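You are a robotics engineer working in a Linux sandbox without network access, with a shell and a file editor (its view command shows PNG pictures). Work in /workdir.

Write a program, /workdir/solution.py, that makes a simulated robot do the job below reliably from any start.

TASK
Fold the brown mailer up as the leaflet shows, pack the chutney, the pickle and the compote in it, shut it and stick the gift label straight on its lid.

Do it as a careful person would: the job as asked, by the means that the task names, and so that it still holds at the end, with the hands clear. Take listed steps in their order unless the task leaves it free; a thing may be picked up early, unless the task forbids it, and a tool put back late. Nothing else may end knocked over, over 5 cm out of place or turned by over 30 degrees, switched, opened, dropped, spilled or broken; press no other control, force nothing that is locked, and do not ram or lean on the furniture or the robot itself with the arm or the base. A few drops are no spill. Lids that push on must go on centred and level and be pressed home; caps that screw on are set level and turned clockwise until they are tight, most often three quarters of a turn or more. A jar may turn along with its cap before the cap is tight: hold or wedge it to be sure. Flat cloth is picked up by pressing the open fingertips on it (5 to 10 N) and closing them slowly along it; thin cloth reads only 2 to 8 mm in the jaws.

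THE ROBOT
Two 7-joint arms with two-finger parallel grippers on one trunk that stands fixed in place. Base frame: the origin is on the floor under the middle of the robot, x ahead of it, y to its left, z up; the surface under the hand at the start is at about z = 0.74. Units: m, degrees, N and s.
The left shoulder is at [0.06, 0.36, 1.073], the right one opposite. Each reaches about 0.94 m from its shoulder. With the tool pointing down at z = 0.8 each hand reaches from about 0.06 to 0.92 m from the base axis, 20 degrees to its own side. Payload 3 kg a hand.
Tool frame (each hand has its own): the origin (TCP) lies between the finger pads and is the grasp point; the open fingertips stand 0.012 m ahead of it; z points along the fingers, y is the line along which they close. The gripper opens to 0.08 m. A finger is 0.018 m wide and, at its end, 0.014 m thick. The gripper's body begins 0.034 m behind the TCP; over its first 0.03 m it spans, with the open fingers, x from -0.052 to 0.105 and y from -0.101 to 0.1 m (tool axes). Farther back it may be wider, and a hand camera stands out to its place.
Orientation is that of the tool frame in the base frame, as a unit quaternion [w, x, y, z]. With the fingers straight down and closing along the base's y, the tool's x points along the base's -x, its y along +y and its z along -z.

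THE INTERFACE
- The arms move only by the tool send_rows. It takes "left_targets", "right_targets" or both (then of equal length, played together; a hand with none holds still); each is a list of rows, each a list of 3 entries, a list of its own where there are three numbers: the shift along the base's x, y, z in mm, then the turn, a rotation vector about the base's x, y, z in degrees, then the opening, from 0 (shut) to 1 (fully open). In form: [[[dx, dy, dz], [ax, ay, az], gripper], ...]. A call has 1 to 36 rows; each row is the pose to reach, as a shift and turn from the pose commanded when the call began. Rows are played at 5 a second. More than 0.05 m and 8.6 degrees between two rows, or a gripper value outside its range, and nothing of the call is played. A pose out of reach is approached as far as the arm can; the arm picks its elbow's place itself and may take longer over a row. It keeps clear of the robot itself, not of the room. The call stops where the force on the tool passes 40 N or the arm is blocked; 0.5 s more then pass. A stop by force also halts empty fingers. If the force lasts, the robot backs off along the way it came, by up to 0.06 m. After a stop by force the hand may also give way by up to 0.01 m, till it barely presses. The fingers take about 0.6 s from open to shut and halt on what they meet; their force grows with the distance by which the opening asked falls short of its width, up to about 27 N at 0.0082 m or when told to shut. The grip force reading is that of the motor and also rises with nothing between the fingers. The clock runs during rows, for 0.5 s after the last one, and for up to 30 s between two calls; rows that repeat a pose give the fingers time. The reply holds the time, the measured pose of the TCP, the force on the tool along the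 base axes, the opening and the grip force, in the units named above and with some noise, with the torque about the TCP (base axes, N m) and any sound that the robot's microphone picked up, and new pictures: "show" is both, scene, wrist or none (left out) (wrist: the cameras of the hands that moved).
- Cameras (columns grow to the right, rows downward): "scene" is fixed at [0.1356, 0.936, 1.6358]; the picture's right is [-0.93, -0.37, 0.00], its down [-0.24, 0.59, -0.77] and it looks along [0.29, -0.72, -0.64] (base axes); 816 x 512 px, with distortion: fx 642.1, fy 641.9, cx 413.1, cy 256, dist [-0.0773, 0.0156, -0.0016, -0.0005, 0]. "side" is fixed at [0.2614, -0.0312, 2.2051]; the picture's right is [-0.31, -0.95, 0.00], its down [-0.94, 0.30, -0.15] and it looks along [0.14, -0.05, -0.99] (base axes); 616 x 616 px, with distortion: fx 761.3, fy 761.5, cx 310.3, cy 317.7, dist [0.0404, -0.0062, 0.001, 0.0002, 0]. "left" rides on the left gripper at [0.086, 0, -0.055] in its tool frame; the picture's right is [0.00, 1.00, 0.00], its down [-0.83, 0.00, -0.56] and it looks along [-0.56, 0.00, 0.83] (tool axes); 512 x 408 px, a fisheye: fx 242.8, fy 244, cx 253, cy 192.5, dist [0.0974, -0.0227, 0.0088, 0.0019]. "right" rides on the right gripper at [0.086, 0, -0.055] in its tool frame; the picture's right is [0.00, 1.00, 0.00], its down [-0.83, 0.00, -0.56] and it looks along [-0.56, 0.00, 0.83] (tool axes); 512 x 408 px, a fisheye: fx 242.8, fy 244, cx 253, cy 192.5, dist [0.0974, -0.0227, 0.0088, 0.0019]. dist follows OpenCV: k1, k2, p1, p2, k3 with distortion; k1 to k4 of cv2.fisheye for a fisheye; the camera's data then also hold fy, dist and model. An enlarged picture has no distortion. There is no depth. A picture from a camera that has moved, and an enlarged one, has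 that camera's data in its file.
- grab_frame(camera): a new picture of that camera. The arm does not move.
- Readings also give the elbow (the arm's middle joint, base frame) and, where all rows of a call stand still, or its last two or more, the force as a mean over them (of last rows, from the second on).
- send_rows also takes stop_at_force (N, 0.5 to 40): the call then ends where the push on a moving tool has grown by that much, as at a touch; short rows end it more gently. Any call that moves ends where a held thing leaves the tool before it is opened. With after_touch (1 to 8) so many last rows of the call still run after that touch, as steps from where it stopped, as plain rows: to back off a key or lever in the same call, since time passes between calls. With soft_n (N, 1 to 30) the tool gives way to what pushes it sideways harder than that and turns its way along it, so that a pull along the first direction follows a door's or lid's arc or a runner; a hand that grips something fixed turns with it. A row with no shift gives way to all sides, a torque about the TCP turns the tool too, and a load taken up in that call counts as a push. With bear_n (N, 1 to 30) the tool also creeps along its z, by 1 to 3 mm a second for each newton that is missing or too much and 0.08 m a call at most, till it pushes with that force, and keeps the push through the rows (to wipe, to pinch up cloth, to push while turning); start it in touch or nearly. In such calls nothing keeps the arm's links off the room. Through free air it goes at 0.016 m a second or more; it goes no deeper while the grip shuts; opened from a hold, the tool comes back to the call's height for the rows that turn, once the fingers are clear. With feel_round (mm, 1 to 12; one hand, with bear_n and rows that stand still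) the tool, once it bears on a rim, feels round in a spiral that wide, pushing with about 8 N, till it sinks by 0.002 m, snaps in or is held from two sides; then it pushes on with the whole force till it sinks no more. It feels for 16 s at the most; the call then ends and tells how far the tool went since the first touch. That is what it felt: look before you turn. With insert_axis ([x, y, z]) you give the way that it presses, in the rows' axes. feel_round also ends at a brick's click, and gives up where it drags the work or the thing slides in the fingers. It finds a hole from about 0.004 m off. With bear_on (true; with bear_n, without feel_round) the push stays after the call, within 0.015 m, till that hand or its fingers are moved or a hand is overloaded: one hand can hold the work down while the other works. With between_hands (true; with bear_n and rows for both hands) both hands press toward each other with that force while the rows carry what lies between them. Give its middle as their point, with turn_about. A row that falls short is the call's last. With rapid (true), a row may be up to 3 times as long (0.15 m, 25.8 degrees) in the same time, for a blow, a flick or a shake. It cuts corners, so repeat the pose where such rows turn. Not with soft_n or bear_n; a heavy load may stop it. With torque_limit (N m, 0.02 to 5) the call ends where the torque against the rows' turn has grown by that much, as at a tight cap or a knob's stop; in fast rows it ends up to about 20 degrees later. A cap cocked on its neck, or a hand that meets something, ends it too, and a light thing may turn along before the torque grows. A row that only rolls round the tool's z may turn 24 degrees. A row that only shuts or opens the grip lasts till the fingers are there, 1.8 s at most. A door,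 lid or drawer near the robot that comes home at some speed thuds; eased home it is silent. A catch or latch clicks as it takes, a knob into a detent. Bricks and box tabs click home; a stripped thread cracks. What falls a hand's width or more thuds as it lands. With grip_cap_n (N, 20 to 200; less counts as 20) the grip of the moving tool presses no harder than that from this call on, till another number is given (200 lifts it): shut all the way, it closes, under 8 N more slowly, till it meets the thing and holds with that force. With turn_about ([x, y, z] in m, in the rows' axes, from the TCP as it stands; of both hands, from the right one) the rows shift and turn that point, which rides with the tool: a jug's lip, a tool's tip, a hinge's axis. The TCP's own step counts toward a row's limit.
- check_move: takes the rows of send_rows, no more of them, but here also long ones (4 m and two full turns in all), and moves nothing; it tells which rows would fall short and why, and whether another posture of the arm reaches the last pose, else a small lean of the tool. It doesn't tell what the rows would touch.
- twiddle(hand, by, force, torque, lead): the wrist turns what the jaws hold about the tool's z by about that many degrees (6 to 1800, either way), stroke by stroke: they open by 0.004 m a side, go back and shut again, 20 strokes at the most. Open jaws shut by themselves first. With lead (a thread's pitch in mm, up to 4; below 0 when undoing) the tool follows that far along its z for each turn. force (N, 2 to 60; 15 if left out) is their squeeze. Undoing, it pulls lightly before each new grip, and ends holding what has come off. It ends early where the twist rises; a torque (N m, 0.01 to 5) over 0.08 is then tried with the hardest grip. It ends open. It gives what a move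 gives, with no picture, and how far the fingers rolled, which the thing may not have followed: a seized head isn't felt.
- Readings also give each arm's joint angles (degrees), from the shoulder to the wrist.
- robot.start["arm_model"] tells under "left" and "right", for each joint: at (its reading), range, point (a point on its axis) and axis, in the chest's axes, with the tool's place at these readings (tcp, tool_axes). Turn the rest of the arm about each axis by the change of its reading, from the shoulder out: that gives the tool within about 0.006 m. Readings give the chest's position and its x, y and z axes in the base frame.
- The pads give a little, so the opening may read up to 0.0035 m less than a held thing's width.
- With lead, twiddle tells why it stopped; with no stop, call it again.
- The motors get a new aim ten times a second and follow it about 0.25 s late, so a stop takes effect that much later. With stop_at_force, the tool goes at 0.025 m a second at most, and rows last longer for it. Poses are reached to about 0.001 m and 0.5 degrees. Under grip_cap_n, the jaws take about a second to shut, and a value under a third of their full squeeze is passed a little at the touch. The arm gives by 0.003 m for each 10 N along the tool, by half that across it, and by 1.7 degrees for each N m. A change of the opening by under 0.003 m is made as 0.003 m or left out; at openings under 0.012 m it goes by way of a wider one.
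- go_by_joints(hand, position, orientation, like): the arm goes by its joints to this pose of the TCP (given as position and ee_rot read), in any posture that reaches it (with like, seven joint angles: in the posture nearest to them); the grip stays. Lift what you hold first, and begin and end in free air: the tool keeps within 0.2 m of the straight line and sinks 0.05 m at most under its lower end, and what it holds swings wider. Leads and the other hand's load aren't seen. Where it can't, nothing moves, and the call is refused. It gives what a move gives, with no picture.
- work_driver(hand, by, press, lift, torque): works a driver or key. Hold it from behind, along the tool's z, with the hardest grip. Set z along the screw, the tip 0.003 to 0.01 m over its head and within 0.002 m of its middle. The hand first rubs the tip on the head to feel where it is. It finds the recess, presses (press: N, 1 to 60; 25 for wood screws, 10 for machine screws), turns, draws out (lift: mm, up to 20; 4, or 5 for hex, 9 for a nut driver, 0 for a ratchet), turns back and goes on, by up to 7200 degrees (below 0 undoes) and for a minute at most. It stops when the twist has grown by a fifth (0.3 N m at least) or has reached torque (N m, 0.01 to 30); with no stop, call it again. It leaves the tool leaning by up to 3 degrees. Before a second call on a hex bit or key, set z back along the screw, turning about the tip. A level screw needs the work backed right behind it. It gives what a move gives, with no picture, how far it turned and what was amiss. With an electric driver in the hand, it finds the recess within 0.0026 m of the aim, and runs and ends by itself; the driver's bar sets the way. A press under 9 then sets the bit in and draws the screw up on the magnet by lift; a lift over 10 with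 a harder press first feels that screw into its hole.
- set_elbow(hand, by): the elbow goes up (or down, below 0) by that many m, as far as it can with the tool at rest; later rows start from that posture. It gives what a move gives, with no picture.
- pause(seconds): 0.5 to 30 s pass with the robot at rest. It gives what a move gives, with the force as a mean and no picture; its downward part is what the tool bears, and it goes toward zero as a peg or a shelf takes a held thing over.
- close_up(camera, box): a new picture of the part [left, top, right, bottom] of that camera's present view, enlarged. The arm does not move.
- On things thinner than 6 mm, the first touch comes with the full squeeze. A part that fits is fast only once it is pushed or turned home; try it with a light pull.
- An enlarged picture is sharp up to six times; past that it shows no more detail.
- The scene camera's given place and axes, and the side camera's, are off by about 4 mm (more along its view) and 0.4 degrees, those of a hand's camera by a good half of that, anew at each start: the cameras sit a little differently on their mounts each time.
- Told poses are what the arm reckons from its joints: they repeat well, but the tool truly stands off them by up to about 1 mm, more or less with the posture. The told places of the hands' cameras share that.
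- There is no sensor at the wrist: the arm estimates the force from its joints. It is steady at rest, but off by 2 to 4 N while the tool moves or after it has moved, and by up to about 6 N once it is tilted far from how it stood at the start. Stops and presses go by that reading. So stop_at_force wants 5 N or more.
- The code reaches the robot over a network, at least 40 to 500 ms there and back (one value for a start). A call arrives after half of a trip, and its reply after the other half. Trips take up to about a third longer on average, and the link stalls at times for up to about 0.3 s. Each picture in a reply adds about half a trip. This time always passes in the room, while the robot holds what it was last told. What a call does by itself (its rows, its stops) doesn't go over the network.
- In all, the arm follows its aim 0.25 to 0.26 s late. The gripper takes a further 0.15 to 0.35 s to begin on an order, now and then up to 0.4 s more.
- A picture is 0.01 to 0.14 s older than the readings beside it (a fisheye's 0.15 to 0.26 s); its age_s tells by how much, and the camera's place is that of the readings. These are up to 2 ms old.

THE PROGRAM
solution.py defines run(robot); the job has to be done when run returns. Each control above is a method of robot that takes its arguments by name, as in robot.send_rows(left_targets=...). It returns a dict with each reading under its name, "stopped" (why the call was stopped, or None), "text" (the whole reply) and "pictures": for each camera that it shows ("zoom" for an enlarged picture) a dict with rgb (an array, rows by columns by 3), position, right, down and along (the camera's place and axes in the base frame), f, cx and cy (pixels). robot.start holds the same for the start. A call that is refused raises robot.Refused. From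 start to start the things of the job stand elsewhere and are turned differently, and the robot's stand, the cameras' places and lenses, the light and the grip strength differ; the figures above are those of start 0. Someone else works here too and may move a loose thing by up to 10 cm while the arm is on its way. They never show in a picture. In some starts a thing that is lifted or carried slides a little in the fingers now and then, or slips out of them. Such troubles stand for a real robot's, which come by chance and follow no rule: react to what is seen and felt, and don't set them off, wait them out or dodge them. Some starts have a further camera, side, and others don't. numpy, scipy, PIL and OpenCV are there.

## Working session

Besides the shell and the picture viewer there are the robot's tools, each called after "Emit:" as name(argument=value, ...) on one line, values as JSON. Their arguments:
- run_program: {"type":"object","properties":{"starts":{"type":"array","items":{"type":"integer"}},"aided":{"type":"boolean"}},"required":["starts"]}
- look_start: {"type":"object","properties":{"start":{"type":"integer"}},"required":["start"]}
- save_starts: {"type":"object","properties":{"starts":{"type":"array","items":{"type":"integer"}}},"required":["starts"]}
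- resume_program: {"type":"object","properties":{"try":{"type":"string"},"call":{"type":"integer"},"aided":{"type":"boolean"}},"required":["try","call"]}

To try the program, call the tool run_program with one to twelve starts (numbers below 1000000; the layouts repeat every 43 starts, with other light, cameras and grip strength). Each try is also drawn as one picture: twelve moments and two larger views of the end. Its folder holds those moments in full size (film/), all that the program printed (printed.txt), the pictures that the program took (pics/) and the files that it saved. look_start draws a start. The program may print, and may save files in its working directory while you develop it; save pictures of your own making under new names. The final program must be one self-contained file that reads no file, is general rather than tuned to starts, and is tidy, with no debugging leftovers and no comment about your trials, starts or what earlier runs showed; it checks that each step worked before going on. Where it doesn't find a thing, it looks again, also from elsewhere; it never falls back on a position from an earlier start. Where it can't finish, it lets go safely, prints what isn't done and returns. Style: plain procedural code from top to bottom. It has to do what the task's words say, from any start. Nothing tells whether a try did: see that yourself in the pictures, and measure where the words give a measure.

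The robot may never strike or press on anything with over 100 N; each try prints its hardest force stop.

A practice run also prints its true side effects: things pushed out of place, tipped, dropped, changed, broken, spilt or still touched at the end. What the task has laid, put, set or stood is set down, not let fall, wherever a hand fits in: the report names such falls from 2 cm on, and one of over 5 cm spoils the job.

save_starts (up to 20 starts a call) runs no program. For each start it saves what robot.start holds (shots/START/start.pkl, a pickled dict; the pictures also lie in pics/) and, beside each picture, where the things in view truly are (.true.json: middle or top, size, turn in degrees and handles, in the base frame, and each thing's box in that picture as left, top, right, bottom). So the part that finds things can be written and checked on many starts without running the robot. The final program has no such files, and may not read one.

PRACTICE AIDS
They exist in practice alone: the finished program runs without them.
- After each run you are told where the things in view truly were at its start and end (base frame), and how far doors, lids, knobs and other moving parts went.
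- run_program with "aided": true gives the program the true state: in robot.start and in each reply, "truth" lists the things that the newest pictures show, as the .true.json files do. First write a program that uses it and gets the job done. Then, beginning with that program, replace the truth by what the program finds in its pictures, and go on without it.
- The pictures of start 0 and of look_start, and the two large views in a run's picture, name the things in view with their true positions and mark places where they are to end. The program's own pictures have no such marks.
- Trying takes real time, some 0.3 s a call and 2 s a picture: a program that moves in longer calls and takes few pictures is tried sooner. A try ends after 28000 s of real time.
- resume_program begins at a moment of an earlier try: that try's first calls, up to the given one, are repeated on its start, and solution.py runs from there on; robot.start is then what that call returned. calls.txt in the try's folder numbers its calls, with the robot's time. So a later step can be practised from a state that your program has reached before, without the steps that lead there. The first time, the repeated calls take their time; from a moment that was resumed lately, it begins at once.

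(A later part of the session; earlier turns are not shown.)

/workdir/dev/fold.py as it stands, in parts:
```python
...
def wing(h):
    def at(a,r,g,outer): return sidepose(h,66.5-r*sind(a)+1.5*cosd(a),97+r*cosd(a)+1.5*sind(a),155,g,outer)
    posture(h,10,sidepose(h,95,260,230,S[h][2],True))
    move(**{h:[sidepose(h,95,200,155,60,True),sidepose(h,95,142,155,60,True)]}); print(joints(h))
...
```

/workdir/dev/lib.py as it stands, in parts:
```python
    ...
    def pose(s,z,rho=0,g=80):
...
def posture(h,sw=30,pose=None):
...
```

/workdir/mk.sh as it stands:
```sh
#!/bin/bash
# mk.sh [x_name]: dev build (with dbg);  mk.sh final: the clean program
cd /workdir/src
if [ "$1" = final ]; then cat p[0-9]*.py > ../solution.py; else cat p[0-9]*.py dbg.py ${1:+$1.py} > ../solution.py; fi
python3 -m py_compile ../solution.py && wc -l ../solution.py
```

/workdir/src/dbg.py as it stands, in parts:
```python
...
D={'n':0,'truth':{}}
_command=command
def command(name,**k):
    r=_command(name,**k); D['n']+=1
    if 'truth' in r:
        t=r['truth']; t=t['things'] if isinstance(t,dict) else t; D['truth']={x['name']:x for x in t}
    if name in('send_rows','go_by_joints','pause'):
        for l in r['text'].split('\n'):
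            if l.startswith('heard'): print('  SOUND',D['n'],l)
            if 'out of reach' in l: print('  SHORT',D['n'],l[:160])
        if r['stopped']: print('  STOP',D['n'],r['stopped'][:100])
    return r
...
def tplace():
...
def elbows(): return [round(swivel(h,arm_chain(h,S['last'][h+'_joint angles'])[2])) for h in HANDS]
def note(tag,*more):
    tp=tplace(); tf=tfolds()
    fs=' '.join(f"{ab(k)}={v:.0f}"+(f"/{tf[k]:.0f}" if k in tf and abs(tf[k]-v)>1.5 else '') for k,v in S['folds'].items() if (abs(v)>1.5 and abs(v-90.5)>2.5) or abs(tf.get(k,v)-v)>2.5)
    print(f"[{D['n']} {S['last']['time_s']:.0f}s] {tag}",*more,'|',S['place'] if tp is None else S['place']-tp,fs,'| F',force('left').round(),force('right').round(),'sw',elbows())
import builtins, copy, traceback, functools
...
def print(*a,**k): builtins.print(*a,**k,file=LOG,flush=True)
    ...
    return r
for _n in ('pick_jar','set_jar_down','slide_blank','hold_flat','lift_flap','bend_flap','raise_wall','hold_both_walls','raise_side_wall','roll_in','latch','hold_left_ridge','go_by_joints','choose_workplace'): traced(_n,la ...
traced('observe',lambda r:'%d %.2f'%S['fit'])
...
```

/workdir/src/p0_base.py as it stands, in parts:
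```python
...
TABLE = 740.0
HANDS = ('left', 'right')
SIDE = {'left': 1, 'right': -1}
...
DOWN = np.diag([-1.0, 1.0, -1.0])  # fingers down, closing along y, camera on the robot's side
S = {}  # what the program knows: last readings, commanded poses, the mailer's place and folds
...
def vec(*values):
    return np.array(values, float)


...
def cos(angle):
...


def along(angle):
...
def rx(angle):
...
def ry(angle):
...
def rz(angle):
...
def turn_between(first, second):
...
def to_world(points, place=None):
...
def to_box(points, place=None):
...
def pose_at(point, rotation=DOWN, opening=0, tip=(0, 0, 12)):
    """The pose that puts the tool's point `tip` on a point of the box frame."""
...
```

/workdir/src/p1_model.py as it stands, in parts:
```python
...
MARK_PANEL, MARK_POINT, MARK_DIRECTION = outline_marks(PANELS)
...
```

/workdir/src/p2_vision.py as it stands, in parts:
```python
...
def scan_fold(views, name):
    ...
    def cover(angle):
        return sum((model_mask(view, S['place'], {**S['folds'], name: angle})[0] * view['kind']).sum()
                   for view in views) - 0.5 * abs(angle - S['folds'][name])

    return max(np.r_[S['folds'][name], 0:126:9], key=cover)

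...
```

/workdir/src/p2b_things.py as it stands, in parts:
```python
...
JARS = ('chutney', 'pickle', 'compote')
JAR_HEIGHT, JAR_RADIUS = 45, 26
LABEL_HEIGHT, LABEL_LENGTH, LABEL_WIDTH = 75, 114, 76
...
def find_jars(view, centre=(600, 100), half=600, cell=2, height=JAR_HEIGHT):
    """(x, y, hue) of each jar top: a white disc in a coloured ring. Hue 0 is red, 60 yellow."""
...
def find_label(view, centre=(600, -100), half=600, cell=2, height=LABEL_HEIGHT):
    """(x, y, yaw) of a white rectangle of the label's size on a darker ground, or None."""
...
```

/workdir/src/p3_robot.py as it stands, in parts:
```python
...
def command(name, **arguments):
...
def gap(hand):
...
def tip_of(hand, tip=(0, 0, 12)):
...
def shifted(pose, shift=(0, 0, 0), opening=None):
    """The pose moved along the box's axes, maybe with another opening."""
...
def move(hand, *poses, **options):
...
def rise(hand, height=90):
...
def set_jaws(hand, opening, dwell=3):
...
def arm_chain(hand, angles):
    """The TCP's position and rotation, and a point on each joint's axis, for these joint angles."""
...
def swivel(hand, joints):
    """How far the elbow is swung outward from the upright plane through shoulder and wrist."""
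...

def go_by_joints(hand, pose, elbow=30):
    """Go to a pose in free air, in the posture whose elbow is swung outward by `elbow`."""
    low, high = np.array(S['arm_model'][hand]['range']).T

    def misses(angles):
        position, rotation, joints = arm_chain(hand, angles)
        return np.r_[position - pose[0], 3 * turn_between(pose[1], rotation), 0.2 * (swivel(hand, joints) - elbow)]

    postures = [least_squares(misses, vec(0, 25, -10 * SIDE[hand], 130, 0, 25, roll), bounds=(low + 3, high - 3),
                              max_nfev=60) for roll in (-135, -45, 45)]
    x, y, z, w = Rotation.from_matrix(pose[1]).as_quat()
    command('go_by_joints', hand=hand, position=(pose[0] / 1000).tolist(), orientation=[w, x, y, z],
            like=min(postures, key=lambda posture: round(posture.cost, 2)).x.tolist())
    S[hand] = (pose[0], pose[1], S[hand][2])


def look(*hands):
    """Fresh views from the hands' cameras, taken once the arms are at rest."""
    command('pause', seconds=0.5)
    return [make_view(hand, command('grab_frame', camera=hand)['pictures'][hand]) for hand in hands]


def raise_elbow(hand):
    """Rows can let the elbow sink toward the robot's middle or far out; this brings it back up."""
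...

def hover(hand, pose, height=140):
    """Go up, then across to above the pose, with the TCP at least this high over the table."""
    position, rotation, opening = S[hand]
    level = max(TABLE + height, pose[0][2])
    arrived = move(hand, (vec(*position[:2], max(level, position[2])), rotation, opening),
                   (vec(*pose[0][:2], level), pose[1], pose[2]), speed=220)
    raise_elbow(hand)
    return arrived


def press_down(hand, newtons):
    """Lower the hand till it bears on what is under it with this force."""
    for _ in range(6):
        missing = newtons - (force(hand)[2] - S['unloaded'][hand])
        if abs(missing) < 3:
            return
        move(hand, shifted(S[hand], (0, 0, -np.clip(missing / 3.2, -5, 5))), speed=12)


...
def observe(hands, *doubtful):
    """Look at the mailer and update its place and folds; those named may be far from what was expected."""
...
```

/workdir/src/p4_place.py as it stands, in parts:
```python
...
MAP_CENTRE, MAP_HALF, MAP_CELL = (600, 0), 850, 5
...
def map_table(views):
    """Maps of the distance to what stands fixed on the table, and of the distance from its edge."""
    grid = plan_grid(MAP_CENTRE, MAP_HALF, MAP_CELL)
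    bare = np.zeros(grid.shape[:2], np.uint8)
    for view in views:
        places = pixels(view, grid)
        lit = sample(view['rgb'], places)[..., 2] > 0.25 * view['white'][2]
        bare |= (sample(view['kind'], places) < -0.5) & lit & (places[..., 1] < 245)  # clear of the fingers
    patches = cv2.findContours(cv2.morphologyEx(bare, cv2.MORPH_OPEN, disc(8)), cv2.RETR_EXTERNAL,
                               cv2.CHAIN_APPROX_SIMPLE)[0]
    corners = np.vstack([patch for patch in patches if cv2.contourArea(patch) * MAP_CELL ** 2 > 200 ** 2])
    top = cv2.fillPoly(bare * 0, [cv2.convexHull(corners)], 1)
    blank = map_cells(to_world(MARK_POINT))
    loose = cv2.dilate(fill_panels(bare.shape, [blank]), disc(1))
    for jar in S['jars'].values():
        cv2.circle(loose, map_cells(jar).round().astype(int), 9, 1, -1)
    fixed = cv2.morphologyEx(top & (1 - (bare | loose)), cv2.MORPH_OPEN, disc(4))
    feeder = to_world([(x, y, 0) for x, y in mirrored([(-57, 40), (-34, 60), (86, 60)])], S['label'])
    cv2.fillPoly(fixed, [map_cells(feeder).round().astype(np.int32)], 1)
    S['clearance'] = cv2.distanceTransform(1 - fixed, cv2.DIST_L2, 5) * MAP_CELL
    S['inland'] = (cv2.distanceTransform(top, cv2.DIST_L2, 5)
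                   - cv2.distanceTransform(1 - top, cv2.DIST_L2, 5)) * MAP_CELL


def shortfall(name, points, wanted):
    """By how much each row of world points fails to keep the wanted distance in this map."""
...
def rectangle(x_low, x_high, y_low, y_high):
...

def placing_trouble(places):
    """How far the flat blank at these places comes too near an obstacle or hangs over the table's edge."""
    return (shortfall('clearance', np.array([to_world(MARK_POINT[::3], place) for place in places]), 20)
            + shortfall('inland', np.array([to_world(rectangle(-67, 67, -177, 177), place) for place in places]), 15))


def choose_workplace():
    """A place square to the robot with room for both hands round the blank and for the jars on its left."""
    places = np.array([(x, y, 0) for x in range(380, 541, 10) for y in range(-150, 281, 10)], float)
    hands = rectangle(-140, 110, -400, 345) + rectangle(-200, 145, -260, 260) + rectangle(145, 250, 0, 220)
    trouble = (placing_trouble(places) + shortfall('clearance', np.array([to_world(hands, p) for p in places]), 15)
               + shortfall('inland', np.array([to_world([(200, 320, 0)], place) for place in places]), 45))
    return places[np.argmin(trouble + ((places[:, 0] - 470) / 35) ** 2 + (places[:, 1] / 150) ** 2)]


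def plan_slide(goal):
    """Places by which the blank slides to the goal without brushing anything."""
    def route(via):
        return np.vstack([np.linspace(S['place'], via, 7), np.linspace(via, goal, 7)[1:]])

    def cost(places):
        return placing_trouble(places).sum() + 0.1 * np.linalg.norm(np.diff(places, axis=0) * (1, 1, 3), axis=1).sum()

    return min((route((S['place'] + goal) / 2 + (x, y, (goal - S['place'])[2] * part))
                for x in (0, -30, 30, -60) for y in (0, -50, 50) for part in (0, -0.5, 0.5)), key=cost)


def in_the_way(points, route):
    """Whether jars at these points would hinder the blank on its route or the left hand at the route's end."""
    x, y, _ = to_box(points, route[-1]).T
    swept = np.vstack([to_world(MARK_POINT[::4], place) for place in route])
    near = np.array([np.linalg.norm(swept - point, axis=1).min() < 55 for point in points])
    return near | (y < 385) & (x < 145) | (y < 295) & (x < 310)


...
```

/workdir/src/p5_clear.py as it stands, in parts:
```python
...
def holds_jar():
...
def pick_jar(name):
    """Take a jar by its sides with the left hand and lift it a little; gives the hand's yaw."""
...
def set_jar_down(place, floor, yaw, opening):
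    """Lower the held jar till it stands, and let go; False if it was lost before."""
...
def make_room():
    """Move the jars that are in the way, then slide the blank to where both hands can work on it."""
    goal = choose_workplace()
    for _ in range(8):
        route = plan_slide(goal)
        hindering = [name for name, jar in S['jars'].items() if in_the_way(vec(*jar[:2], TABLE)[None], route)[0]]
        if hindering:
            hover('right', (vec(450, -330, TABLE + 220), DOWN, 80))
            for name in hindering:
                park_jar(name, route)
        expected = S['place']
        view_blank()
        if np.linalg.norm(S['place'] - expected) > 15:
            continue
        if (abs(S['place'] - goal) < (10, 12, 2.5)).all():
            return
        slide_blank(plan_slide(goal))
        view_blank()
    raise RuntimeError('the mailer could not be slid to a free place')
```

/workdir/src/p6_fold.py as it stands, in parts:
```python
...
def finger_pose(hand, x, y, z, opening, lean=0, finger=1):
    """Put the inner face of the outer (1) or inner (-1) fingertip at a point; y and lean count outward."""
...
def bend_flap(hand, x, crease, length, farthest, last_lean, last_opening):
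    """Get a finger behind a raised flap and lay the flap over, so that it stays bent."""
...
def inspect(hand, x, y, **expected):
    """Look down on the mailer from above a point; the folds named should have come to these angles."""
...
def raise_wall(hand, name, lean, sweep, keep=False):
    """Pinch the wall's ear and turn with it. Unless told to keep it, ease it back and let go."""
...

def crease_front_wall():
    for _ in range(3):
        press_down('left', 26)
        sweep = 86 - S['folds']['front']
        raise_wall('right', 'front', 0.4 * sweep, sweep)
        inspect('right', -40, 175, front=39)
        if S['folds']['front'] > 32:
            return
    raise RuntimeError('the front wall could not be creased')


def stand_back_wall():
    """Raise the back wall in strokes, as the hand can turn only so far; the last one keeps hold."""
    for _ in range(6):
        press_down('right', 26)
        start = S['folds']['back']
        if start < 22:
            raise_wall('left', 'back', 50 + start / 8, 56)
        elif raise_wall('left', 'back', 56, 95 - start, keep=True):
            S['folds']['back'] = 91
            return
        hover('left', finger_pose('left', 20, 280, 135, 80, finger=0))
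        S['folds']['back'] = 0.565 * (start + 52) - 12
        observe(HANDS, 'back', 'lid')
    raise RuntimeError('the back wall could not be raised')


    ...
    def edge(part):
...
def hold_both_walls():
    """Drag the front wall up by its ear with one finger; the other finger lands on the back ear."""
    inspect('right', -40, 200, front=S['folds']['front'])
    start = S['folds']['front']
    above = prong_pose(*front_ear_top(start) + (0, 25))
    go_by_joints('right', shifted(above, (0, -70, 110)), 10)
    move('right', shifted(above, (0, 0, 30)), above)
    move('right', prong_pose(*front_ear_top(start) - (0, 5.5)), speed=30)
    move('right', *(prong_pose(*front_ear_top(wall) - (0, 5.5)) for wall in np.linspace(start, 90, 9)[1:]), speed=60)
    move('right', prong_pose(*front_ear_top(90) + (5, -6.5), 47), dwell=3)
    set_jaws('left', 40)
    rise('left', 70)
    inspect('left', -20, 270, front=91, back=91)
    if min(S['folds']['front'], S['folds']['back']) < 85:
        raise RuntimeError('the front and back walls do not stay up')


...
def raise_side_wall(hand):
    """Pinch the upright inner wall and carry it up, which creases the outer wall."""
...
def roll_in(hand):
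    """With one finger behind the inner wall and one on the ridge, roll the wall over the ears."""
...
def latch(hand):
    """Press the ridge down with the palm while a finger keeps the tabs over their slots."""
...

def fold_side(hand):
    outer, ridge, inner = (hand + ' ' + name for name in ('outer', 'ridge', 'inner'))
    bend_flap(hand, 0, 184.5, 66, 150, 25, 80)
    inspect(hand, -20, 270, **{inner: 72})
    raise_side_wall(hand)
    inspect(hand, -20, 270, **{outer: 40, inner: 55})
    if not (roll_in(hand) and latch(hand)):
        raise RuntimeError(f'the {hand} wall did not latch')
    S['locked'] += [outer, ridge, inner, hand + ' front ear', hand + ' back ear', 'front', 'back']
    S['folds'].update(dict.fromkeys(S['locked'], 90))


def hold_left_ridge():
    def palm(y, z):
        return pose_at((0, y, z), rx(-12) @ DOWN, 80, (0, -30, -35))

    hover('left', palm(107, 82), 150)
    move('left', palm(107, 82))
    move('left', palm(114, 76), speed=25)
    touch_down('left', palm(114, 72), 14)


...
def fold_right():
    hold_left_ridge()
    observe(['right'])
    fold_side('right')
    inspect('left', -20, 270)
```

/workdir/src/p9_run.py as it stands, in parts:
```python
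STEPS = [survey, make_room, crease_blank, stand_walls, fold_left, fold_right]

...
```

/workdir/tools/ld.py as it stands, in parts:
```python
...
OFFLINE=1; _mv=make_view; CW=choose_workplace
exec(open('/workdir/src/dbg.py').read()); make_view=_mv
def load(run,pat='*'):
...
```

```bash
cd /workdir/src; python3 - <<'E'
import re
def sub(f,a,b):
    s=open(f).read(); assert a in s,(f,a); open(f,'w').write(s.replace(a,b))
s=open('p3_robot.py').read()
i=s.index('def go_by_joints'); j=s.index('def look(')
s=s[:i]+'''def solve_arm(hand, pose, elbow):
    """Joint angles for a pose, clear of their ends and with the elbow swung out by about `elbow`, and their cost."""
    low, high = np.array(S['arm_model'][hand]['range']).T

    def misses(angles):
        position, rotation, joints = arm_chain(hand, angles)
        return np.r_[position - pose[0], 3 * turn_between(pose[1], rotation), 0.1 * (swivel(hand, joints) - elbow),
                     0.3 * np.maximum(18 - np.minimum(angles - low, high - angles), 0)]

    postures = [least_squares(misses, vec(0, 25, -10 * SIDE[hand], 130, 0, 25, roll), bounds=(low + 2, high - 2),
                              max_nfev=60) for roll in (-135, -45, 45)]
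    best = min(postures, key=lambda posture: round(posture.cost, 1))
    return best.x, best.cost


def go_by_joints(hand, pose, elbow=20):
    """Go to a pose in free air, in a posture that leaves the arm room to move on."""
    x, y, z, w = Rotation.from_matrix(pose[1]).as_quat()
    try:
        command('go_by_joints', hand=hand, position=(pose[0] / 1000).tolist(), orientation=[w, x, y, z],
                like=solve_arm(hand, pose, elbow)[0].tolist())
        S[hand] = (pose[0], pose[1], S[hand][2])
    except S['robot'].Refused:
        move(hand, pose)


'''+s[j:]
i=s.index('def hover'); j=s.index('def press_down')
s=s[:i]+'''def hover(hand, pose, height=140):
    """Go up, then across to above the pose, with the TCP at least this high over the table."""
    position, rotation, opening = S[hand]
    level = max(TABLE + height, pose[0][2])
    above = vec(*pose[0][:2], level), pose[1], pose[2]
    move(hand, (vec(*position[:2], max(level, position[2])), rotation, opening), above, speed=220)
    raise_elbow(hand)
    if np.linalg.norm(S[hand][0] - above[0]) > 35 and not move(hand, above):
        go_by_joints(hand, above)


'''+s[j:]
open('p3_robot.py','w').write(s)
sub('p2_vision.py',"""                   for view in views) - 0.5 * abs(angle - S['folds'][name])

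    return max(np.r_[S['folds'][name], 0:126:9], key=cover)""","""                   for view in views) - abs(angle - S['folds'][name])

    return max(np.r_[S['folds'][name], 0:100:9], key=cover)""")
s=open('p4_place.py').read()
i=s.index('def placing_trouble'); j=s.index('def plan_slide')
s=s[:i]+'''def placing_trouble(places):
    """How far the flat blank at these places comes too near an obstacle or hangs over the table's edge."""
    return (shortfall('clearance', np.array([to_world(MARK_POINT[::3], place) for place in places]), 20)
            + shortfall('inland', np.array([to_world(rectangle(-67, 67, -177, 177), place) for place in places]), 5))


def wrist_reach(hand, x, y, places):
    """Level distance from the shoulder to a wrist at this point beside the mailer, for each of its places."""
    shoulder = arm_chain(hand, S['arm_model'][hand]['at'])[2][1]
    return np.array([np.linalg.norm((to_world((x, SIDE[hand] * y, 0), place) - shoulder)[:2]) for place in places])


def choose_workplace():
    """A place square to the robot with room for both hands round the blank and for the jars on its left."""
    places = np.array([(x, y, 0) for x in range(380, 541, 5) for y in range(-100, 281, 10)], float)
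    hands = rectangle(-140, 110, -400, 345) + rectangle(-200, 145, -260, 260) + rectangle(145, 250, 0, 220)
    trouble = (placing_trouble(places) + shortfall('clearance', np.array([to_world(hands, p) for p in places]), 15)
               + shortfall('inland', np.array([to_world([(200, 320, 0)], place) for place in places]), 45))
    cramped = sum(np.maximum(350 - wrist_reach(hand, -92, 230, places), 0) ** 2 for hand in HANDS)
    stretched = np.maximum(wrist_reach('left', 296, 105, places) - 725, 0) ** 2
    return places[np.argmin(trouble + cramped / 500 + stretched / 200 + (places[:, 1] / 150) ** 2)]


'''+s[j:]
open('p4_place.py','w').write(s)
sub('p5_clear.py',"(y < 385) & (x < 145) | (y < 295) & (x < 310)","(y < 385) & (x < 145) | (y < 295)")
sub('p5_clear.py',"(10, 12, 2.5)","(8, 12, 2.5)")
s=open('p6_fold.py').read()
i=s.index('def crease_front_wall'); j=s.index('def stand_back_wall')
s=s[:i]+'''def crease_front_wall():
    """Bend the front wall up in strokes till it stays high enough for a finger to drag it."""
    for _ in range(5):
        press_down('left', 26)
        start = S['folds']['front']
        sweep = min(87 - start, 64)
        raise_wall('right', 'front', sweep - 52, sweep)
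        inspect('right', -40, 175, front=0.565 * (start + sweep) - 9)
        if S['folds']['front'] > 33:
            return
    raise RuntimeError('the front wall could not be creased')


'''+s[j:]
s=s.replace("""        S['folds']['back'] = 0.565 * (start + 52) - 12
        observe(HANDS, 'back', 'lid')""","""        S['folds']['back'] = 0.565 * (start + 52) - 12
        observe(HANDS, 'back')""")
s=s.replace("""    rise('left', 70)
    inspect('left', -20, 270, front=91, back=91)""","""    move('left', shifted(S['left'], (0, 0, 35)), pose_at((-5, 125, 120), DOWN, 40))
    inspect('left', -20, 270, front=91, back=91)""")
i=s.index('def fold_side'); j=s.index('def hold_left_ridge')
s=s[:i]+'''def fold_side(hand):
    """Crease the side's inner and outer wall, roll them over the ears and latch them."""
    outer, ridge, inner = (hand + ' ' + name for name in ('outer', 'ridge', 'inner'))
    for _ in range(8):
        if S['folds'][outer] > 30:
            latched = roll_in(hand) and latch(hand)
            inspect(hand, -20, 270, **dict.fromkeys((outer, ridge, inner), 90))
            if latched or S['folds'][outer] > 84:
                S['locked'] += [outer, ridge, inner, hand + ' front ear', hand + ' back ear', 'front', 'back']
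                S['folds'].update(dict.fromkeys(S['locked'], 90))
                return
        elif S['folds'][inner] > 50:
            raise_side_wall(hand)
            inspect(hand, -20, 270, **{outer: 40, inner: 55})
        else:
            bend_flap(hand, 0, 184.5, 66, 150, 25, 80)
            inspect(hand, -20, 270, **{inner: 72})
    raise RuntimeError(f'the {hand} wall did not latch')


'''+s[j:]
s=s.replace("""    fold_side('right')
    inspect('left', -20, 270)
""","""    fold_side('right')
    move('left', shifted(S['left'], (0, -7, 12)))
    inspect('left', -20, 270)
""")
open('p6_fold.py','w').write(s)
E
cat > p7_pack.py <<'E'
# ---------------------------------------------------------------- packing

PACKING = {'chutney': (4, 0), 'pickle': (-24, 30), 'compote': (-24, -33)}  # where the fingers fit beside each jar


def shift_tray():
    """Take the tray by its right wall and slide it to where the lid and the label are in easy reach."""
    places = np.array([(x, y, 0) for x in range(440, 541, 5) for y in np.arange(-200, 1, 10) + S['place'][1]])
    tray = np.array([to_world(rectangle(-67, 67, -110, 110), place) for place in places])
    goal = places[np.argmin(shortfall('inland', tray, 15) + shortfall('clearance', tray, 80)
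                            + np.linalg.norm(places[:, :2] - (465, 30), axis=1) / 10)]
    for _ in range(3):
        if (abs(S['place'] - goal) < (15, 30, 5)).all():
            return
        hover('left', pose_at((-20, 300, 150), DOWN, 80))
        hover('right', finger_pose('right', -15, 105, 45, 45, finger=0))
        move('right', finger_pose('right', -15, 105, 45, 45, finger=0))
        set_jaws('right', 0)
        S['place'] = goal
        move('right', finger_pose('right', -15, 105, 45, 0, finger=0), speed=60)
        set_jaws('right', 45)
        inspect('right', -20, 270)


def jars_in_box():
    """The places, in the box frame, of the jars that stand in the tray."""
    hover('left', pose_at((-15, 0, 150), DOWN, 80))
    seen = find_jars(look('left')[0], S['place'], 140, 1, JAR_HEIGHT + 3)
    places = [to_box((x, y, TABLE))[:2] for x, y, _ in seen]
    return [place for place in places if (abs(place) < (50, 85)).all()]


def round_the_wing(place, opening):
    """Poses at carrying height from above a jar's place to the tray, clear of the lid's upright wing."""
    x, y, _ = to_box(vec(*place[:2], TABLE))
    return [pose_at((*point, 120), DOWN, opening) for point in ((x, max(y, 290)), (min(x, -30), max(y, 290)), (-30, 230))]


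def push_jar(start, end, opening):
    """Lower the fingertips into the tray at `start` and push on to `end`."""
    move('left', pose_at((*start, 62), DOWN, opening))
    move('left', pose_at((*start, 30), DOWN, opening), pose_at((*end, 30), DOWN, opening), speed=60)
    back = 0.75 * vec(*end) + 0.25 * vec(*start)
    move('left', pose_at((*back, 32), DOWN, opening), pose_at((*back, 90), DOWN, opening))


def pack_jar(name):
    before = len(jars_in_box())
    for _ in range(4):
        move('left', *round_the_wing(S['jars'][name], 80)[::-1], speed=220)
        pick_jar(name)
        rise('left', 75)
        move('left', *round_the_wing(S['jars'][name], 0), speed=200)
        observe(['right'])
        if holds_jar():
            move('left', pose_at((*PACKING[name], 120)))
            set_jar_down(to_world((*PACKING[name], 0)), 3, S['place'][2], 60)
        if len(jars_in_box()) > before:
            return
    raise RuntimeError(f'the {name} is not in the box')


def pack():
    shift_tray()
    hover('right', finger_pose('right', -20, 345, 170, 80, finger=0))
    pack_jar('chutney')
    push_jar((-42, 0), (0, 0), 24)
    pack_jar('pickle')
    push_jar((-24, -18), (-24, 15), 0)
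    pack_jar('compote')


# ---------------------------------------------------------------- shutting the lid

LID_HINGE, LID_LENGTH = vec(66.5, 70.5), 130  # x and z of the hinge


def side_pose(hand, x, y, z, opening, thickness=0):
    """The hand lies level and comes from its own side; the front finger's tip is at this point."""
    side = SIDE[hand]
    return pose_at((x, side * y, z), rx(-side * 90) @ rz(90 * side) @ DOWN, opening,
                   (0, side * (opening / 2 + thickness), 12))


def top_pose(x, z, opening, lean=0, thickness=0, y=0, finger=1):
    """The left hand closes along the box's x; its front (1) or back (-1) finger's tip is at this point."""
    return pose_at((x, y, z), ry(lean) @ rz(-90) @ DOWN, opening, (0, -finger * (opening / 2 + thickness), 12))


def outer_face(angle, length):
    """A point on the outer face of a flap of the upright lid, which is bent toward the robot by `angle`."""
    return length * along(angle + 90) + 1.5 * along(angle)


def clamp_wing(hand):
    """Sweep the wing round and squeeze it flat on the lid."""
    def behind(angle, length, opening, thickness=0):
        return side_pose(hand, *(vec(66.5, 97) + outer_face(angle, length)), 155, opening, thickness)

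    go_by_joints(hand, side_pose(hand, 95, 280, 230, S[hand][2], 14), 10)
    move(hand, side_pose(hand, 95, 200, 155, 60, 14), side_pose(hand, 95, 142, 155, 60, 14))
    move(hand, *(behind(angle, 47, 60, 14) for angle in range(0, 91, 15)),
         *(behind(*step) for step in ((100, 35, 60), (115, 37, 55), (130, 38, 48), (145, 38, 38), (160, 38, 26),
                                      (170, 38, 14))), side_pose(hand, 66.5, 59, 155, 0), speed=80, dwell=3)
    return gap(hand) > 4.5


def release_wing(hand):
    move(hand, side_pose(hand, 51.5, 59, 155, 30), side_pose(hand, 36.5, 59, 155, 60), dwell=1)
    move(hand, side_pose(hand, 36.5, 200, 155, 60), side_pose(hand, 36.5, 280, 230, 60))


def hold_tuck_flap():
    hover('left', top_pose(31.5, 305, 70, y=290))
    move('left', top_pose(31.5, 305, 70), top_pose(31.5, 235, 70), speed=200)
    move('left', top_pose(66.5, 235, 0), dwell=3)
    move('left', top_pose(66.5, 231, 0), speed=20)
    return gap('left') > 1.2


def tuck_claw(lid):
    """The front finger holds the tuck flap bent under, the back finger lies on the lid."""
    tip = outer_face(118, 38) + (0, LID_LENGTH)
    return top_pose(*(LID_HINGE + rz(lid)[:2, :2] @ tip), (1.5 - tip[0]) / cos(50), 50 - lid)


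def bend_tuck_flap():
    def behind(angle, length, thickness=0):
        return top_pose(*(LID_HINGE + (0, LID_LENGTH) + outer_face(angle, length)), 70,
                        np.interp(angle, (30, 100), (25, 50)), thickness)

    go_by_joints('left', top_pose(100, 320, S['left'][2], 25, 14, 250), 30)
    return (move('left', top_pose(100, 320, 70, 25, 14), top_pose(88, 245, 70, 25, 14))
            and move('left', *(behind(angle, 45, 14) for angle in (0, 15, 30, 45)),
                     *(behind(angle, 38) for angle in (55, 70, 85, 100, 118)), tuck_claw(0), speed=80, dwell=2))


def lower_lid():
    """Swing the lid down till the tuck flap is inside the front wall, then press it home."""
    move('left', *map(tuck_claw, np.linspace(0, 55, 8)))
    move('left', *map(tuck_claw, (60, 65, 70)), speed=60)
    reach = np.linalg.norm(tip_of('left', (0, S['left'][2] / 2, 12))[::2] - LID_HINGE)
    move('left', *(top_pose(*(LID_HINGE + outer_face(lid, reach + further)), opening, lean, finger=-1)
                   for lid, further, lean, opening in ((72, 3, -18, 70), (76, 8, -12, 80), (82, 12, -6, 80),
                                                       (87, 16, 0, 80), (90, 16, 0, 80), (94, 16, 0, 80))),
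         speed=30, dwell=2)
    rise('left', 70)


def shut():
    hover('left', pose_at((-20, 290, 200), DOWN, 80))
    observe(HANDS)
    if not (hold_tuck_flap() and clamp_wing('right')):
        raise RuntimeError('the right wing could not be creased')
    move('right', side_pose('right', 66.5, 59, 151, 0), speed=20)
    move('left', top_pose(41.5, 235, 50), dwell=2)
    move('left', top_pose(41.5, 315, 50), top_pose(41.5, 315, 50, y=290), speed=200)
    if not clamp_wing('left'):
        raise RuntimeError('the left wing could not be creased')
    release_wing('left')
    if not bend_tuck_flap():
        raise RuntimeError('the tuck flap could not be bent')
    release_wing('right')
    lower_lid()
    S['folds'].update({'lid': 90, 'tuck': 90, 'left wing': 90, 'right wing': 90})
    inspect('left', -20, 200, lid=90)


E
cat > p8_label.py <<'E'
# ---------------------------------------------------------------- the gift label

LID_TOP, LABEL_SHIFT = 70.5, -20  # the leaflet shows the label right of the lid's middle
PITCH, BITE = 50, 14  # of the fingers under the level, and how much of the label they take


def pinch_pose(place, point, opening, swing):
    """The right fingertips at a point of this frame, the pads sloping forward and swung in their plane."""
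    rotation = rz(place[2]) @ ry(PITCH - 90) @ rz(-90) @ DOWN @ ry(swing)
    return to_world(point, place) - rotation @ vec(0, 0, 12), rotation, opening


def spot_label():
    """Look down on the feeder till the label is seen under the hand."""
    for shift in ((0, 0), (0, 0), (0, 80), (70, 0), (0, 0), (-50, 0), (0, 0)):
        aim = S['label'][:2] + shift + (20, 0)
        go_by_joints('right', (vec(*aim, TABLE + 230), DOWN, 80))
        label = find_label(look('right')[0], aim, 260, 1)
        if label is not None:
            S['label'] = label
            if np.linalg.norm(label[:2] - aim) < 45:
                return
    raise RuntimeError('the label is not on its feeder')


def peel_label():
    """Pinch the end that overhangs the feeder and peel the label off; gives the hand's swing."""
    def at(x, z, opening, swing):
        return pinch_pose(S['label'], (BITE - LABEL_LENGTH / 2 + x, 0, LABEL_HEIGHT + z), opening, swing)

    def effort(swing):
        return sum(solve_arm('right', at(x, z, 0, swing), 10)[1] for x, z in ((-25, 5), (10, 110))) + abs(swing) / 15

    swing = min((0, 20, -20, 35, -35), key=effort)
    go_by_joints('right', at(-30, 100, 80, swing), 10)
    if move('right', at(-30, 60, 34, swing), at(-28, 2, 34, swing), at(0, 2, 34, swing), speed=100):
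        move('right', at(0, 5, 0, swing), dwell=5)
        move('right', *(at(x, z, 0, swing) for x, z in ((1, 15), (5, 35), (13, 60), (20, 100), (20, 140))), speed=60)
    return swing


def lay_label(swing):
    """Touch the label's hanging end on the lid and roll the rest down while drawing back."""
    def at(x, height, opening=0):
        return pinch_pose(S['place'], (x, LABEL_SHIFT, LID_TOP + height), opening, swing)

    far_end = LABEL_LENGTH / 2
    go_by_joints('right', at(far_end - 54, 150), 10)
    observe(['left'])
    move('right', at(far_end - 54, 100), dwell=4)
    rolling = [at(far_end - np.sqrt(97 ** 2 - height ** 2), height) for height in (81, 70, 55, 40, 28, 17)]
    move('right', *rolling, speed=40)
    set_jaws('right', 14, 4)
    move('right', shifted(S['right'], (-35, 0, 0)), speed=30)
    move('right', shifted(S['right'], (-10, -20, 90)))


def label_on_lid():
    """The label's place in the box frame, or None."""
    hover('left', pose_at((30, 0, 190), DOWN, 80))
    label = find_label(look('left')[0], S['place'], 160, 1, LID_TOP)
    return None if label is None else vec(*to_box((*label[:2], TABLE))[:2], label[2] - S['place'][2])


def press_label(label):
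    """Dab the label down with both fingertips, from its far end to its near end."""
    dabs = [pose_at((label[0] + x, label[1], LID_TOP + z), DOWN, 30) for x in np.linspace(48, -48, 8) for z in (6, -3, 6)]
    move('left', dabs[0])
    move('left', *dabs, speed=25)
    rise('left', 120)


def stick_label():
    hover('left', pose_at((0, 260, 170), DOWN, 80))
    for _ in range(3):
        spot_label()
        lay_label(peel_label())
        go_by_joints('right', pose_at((0, -330, 230), DOWN, 80))
        label = label_on_lid()
        if label is not None:
            press_label(label)
            return
        hover('left', pose_at((0, 260, 170), DOWN, 80))
    raise RuntimeError('the label is not on the lid')


E
sed -i 's/fold_left, fold_right\]/fold_left, fold_right, pack, shut, stick_label]/' p9_run.py
python3 - <<'E'
s=open('/workdir/src/dbg.py').read()
s=s.replace("'go_by_joints','choose_workplace'):","'choose_workplace','shift_tray','jars_in_box','push_jar','clamp_wing','release_wing','hold_tuck_flap','bend_tuck_flap','lower_lid','spot_label','peel_label','lay_label','label_on_lid','press_label'):")
s=s.replace("    r=_command(name,**k); D['n']+=1","    D['n']+=1\n    try: r=_command(name,**k)\n    except Exception as e: print('  REFUSED',D['n'],name,str(e)[:200]); raise")
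s=s.replace("""'sw',elbows())""","""'sw',elbows(),*others(tag))""")
s=s.replace("def note(","""def others(tag):
    names=JARS if 'jar' in tag else ('gift label',) if 'label' in tag else ()
    tp=tplace(); tp=S['place'] if tp is None else tp
    return [f"{n[:4]}{to_box(np.array(t['centre'])*1000,tp).round()}"+(f"t{t['tilt']}" if t.get('tilt') else '')+(f" yaw{(t['yaw']-tp[2])%180-90:.0f} z{np.array(t['foot_top_z'])*1000-740}" if n[0]=='g' else '') for n,t in D['truth'].items() if n in names]
def note(""")
open('/workdir/src/dbg.py','w').write(s)
E
cd ..; ./mk.sh; cat > tools/lg.sh <<'E'
#!/bin/bash
# lg.sh run [n]: tail of logs
for d in /workdir/runs/$1*; do echo "=== $(basename $d)"; grep -v '^  File\|^     \|^    [a-z_]*(.*)$\|^Traceback\|^$' $d/log.txt | sed 's/out of reach, approached as far as the arm can://; s/  */ /g; s/\. / /g; s/\.\]/]/g; s/\[ /[/g; s/ (1 is at the shoulder)//' | cut -c1-${3:-200} | tail -${2:-10}; done
E
chmod +x tools/lg.sh; sed -i 's/^    g=choose.*/    g=CW()/' tools/v9.py; python3 tools/v9.py 071_start16 071_start20 071_start41
```

```text
1450 ../solution.py
071_start16 [490. 160.   0.] edge 255
071_start20 [410. 280.   0.] edge 255
071_start41 [485. 130.   0.] edge 405Traceback (most recent call last):
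  File "<stdin>", line 79, in <module>
  File "<stdin>", line 3, in sub
AssertionError: ('p5_clear.py', '(y < 385) & (x < 145) | (y < 295) & (x < 310)')
```

```bash
cd /workdir/src; python3 - <<'E'
def sub(f,a,b):
    s=open(f).read(); assert a in s,(f,a); open(f,'w').write(s.replace(a,b))
sub('p4_place.py',"(y < 385) & (x < 145) | (y < 295) & (x < 310)","(y < 385) & (x < 145) | (y < 295)")
sub('p4_place.py',"""    S['clearance'] = cv2.distanceTransform(1 - fixed, cv2.DIST_L2, 5) * MAP_CELL
    S['inland'] = (cv2.distanceTransform(top, cv2.DIST_L2, 5)
                   - cv2.distanceTransform(1 - top, cv2.DIST_L2, 5)) * MAP_CELL
""","""    for name, region in (('clearance', 1 - fixed), ('inland', top)):
        S[name] = (cv2.distanceTransform(region, cv2.DIST_L2, 5)
                   - cv2.distanceTransform(1 - region, cv2.DIST_L2, 5)) * MAP_CELL
""")
sub('p4_place.py',"np.argmin(trouble + cramped / 500 + stretched / 200 + (places[:, 1] / 150) ** 2)","np.argmin(4 * trouble + cramped / 500 + stretched / 200 + (places[:, 1] / 80) ** 2)")
sub('p5_clear.py',"(10, 12, 2.5)","(8, 12, 2.5)")
s=open('p6_fold.py').read()
i=s.index('def crease_front_wall'); j=s.index('def stand_back_wall')
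s=s[:i]+'''def crease_front_wall():
    """Bend the front wall up in strokes till it stays high enough for a finger to drag it."""
    for _ in range(5):
        press_down('left', 26)
        start = S['folds']['front']
        sweep = min(87 - start, 64)
        raise_wall('right', 'front', sweep - 52, sweep)
        inspect('right', -40, 175, front=0.565 * (start + sweep) - 9)
        if S['folds']['front'] > 33:
            return
    raise RuntimeError('the front wall could not be creased')


'''+s[j:]
open('p6_fold.py','w').write(s)
sub('p6_fold.py',"observe(HANDS, 'back', 'lid')","observe(HANDS, 'back')")
sub('p6_fold.py',"""    rise('left', 70)
    inspect('left', -20, 270, front=91, back=91)""","""    move('left', shifted(S['left'], (0, 0, 35)), pose_at((-5, 125, 120), DOWN, 40))
    inspect('left', -20, 270, front=91, back=91)""")
s=open('p6_fold.py').read()
i=s.index('def fold_side'); j=s.index('def hold_left_ridge')
s=s[:i]+'''def fold_side(hand):
    """Crease the side's inner and outer wall, roll them over the ears and latch them."""
    outer, ridge, inner = (hand + ' ' + name for name in ('outer', 'ridge', 'inner'))
    for _ in range(8):
        if S['folds'][outer] > 30:
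            latched = roll_in(hand) and latch(hand)
            inspect(hand, -20, 270, **dict.fromkeys((outer, ridge, inner), 90))
            if latched or S['folds'][outer] > 84:
                S['locked'] += [outer, ridge, inner, hand + ' front ear', hand + ' back ear', 'front', 'back']
                S['folds'].update(dict.fromkeys(S['locked'], 90))
                return
        elif S['folds'][inner] > 50:
            raise_side_wall(hand)
            inspect(hand, -20, 270, **{outer: 40, inner: 55})
        else:
            bend_flap(hand, 0, 184.5, 66, 150, 25, 80)
            inspect(hand, -20, 270, **{inner: 72})
    raise RuntimeError(f'the {hand} wall did not latch')


'''+s[j:]
open('p6_fold.py','w').write(s)
sub('p6_fold.py',"""    fold_side('right')
    inspect('left', -20, 270)
""","""    fold_side('right')
    move('left', shifted(S['left'], (0, -7, 12)))
    inspect('left', -20, 270)
""")
E
cd ..; ./mk.sh;  python3 tools/v9.py 071_start16 071_start20 071_start41
```

```text
1461 ../solution.py
071_start16 [395. -80.   0.] edge 255
071_start20 [410. 280.   0.] edge 255
071_start41 [475.  60.   0.] edge 405
```

```bash
cd /workdir; python3 - <<'E'
def sub(f,a,b):
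    s=open(f).read(); assert a in s,(f,a); open(f,'w').write(s.replace(a,b))
sub('src/p4_place.py',"cramped = sum(np.maximum(350 - wrist_reach(hand, -92, 230, places), 0) ** 2 for hand in HANDS)","cramped = sum(np.maximum(350 - wrist_reach(hand, -92, y, places), 0) ** 2 for hand in HANDS for y in (110, 230))")
E
./mk.sh;  python3 tools/v9.py 071_start16 071_start20 071_start41
```

```text
1461 ../solution.py
071_start16 [390. -50.   0.] edge 255
071_start20 [415. 200.   0.] edge 255
071_start41 [475.  60.   0.] edge 405
```

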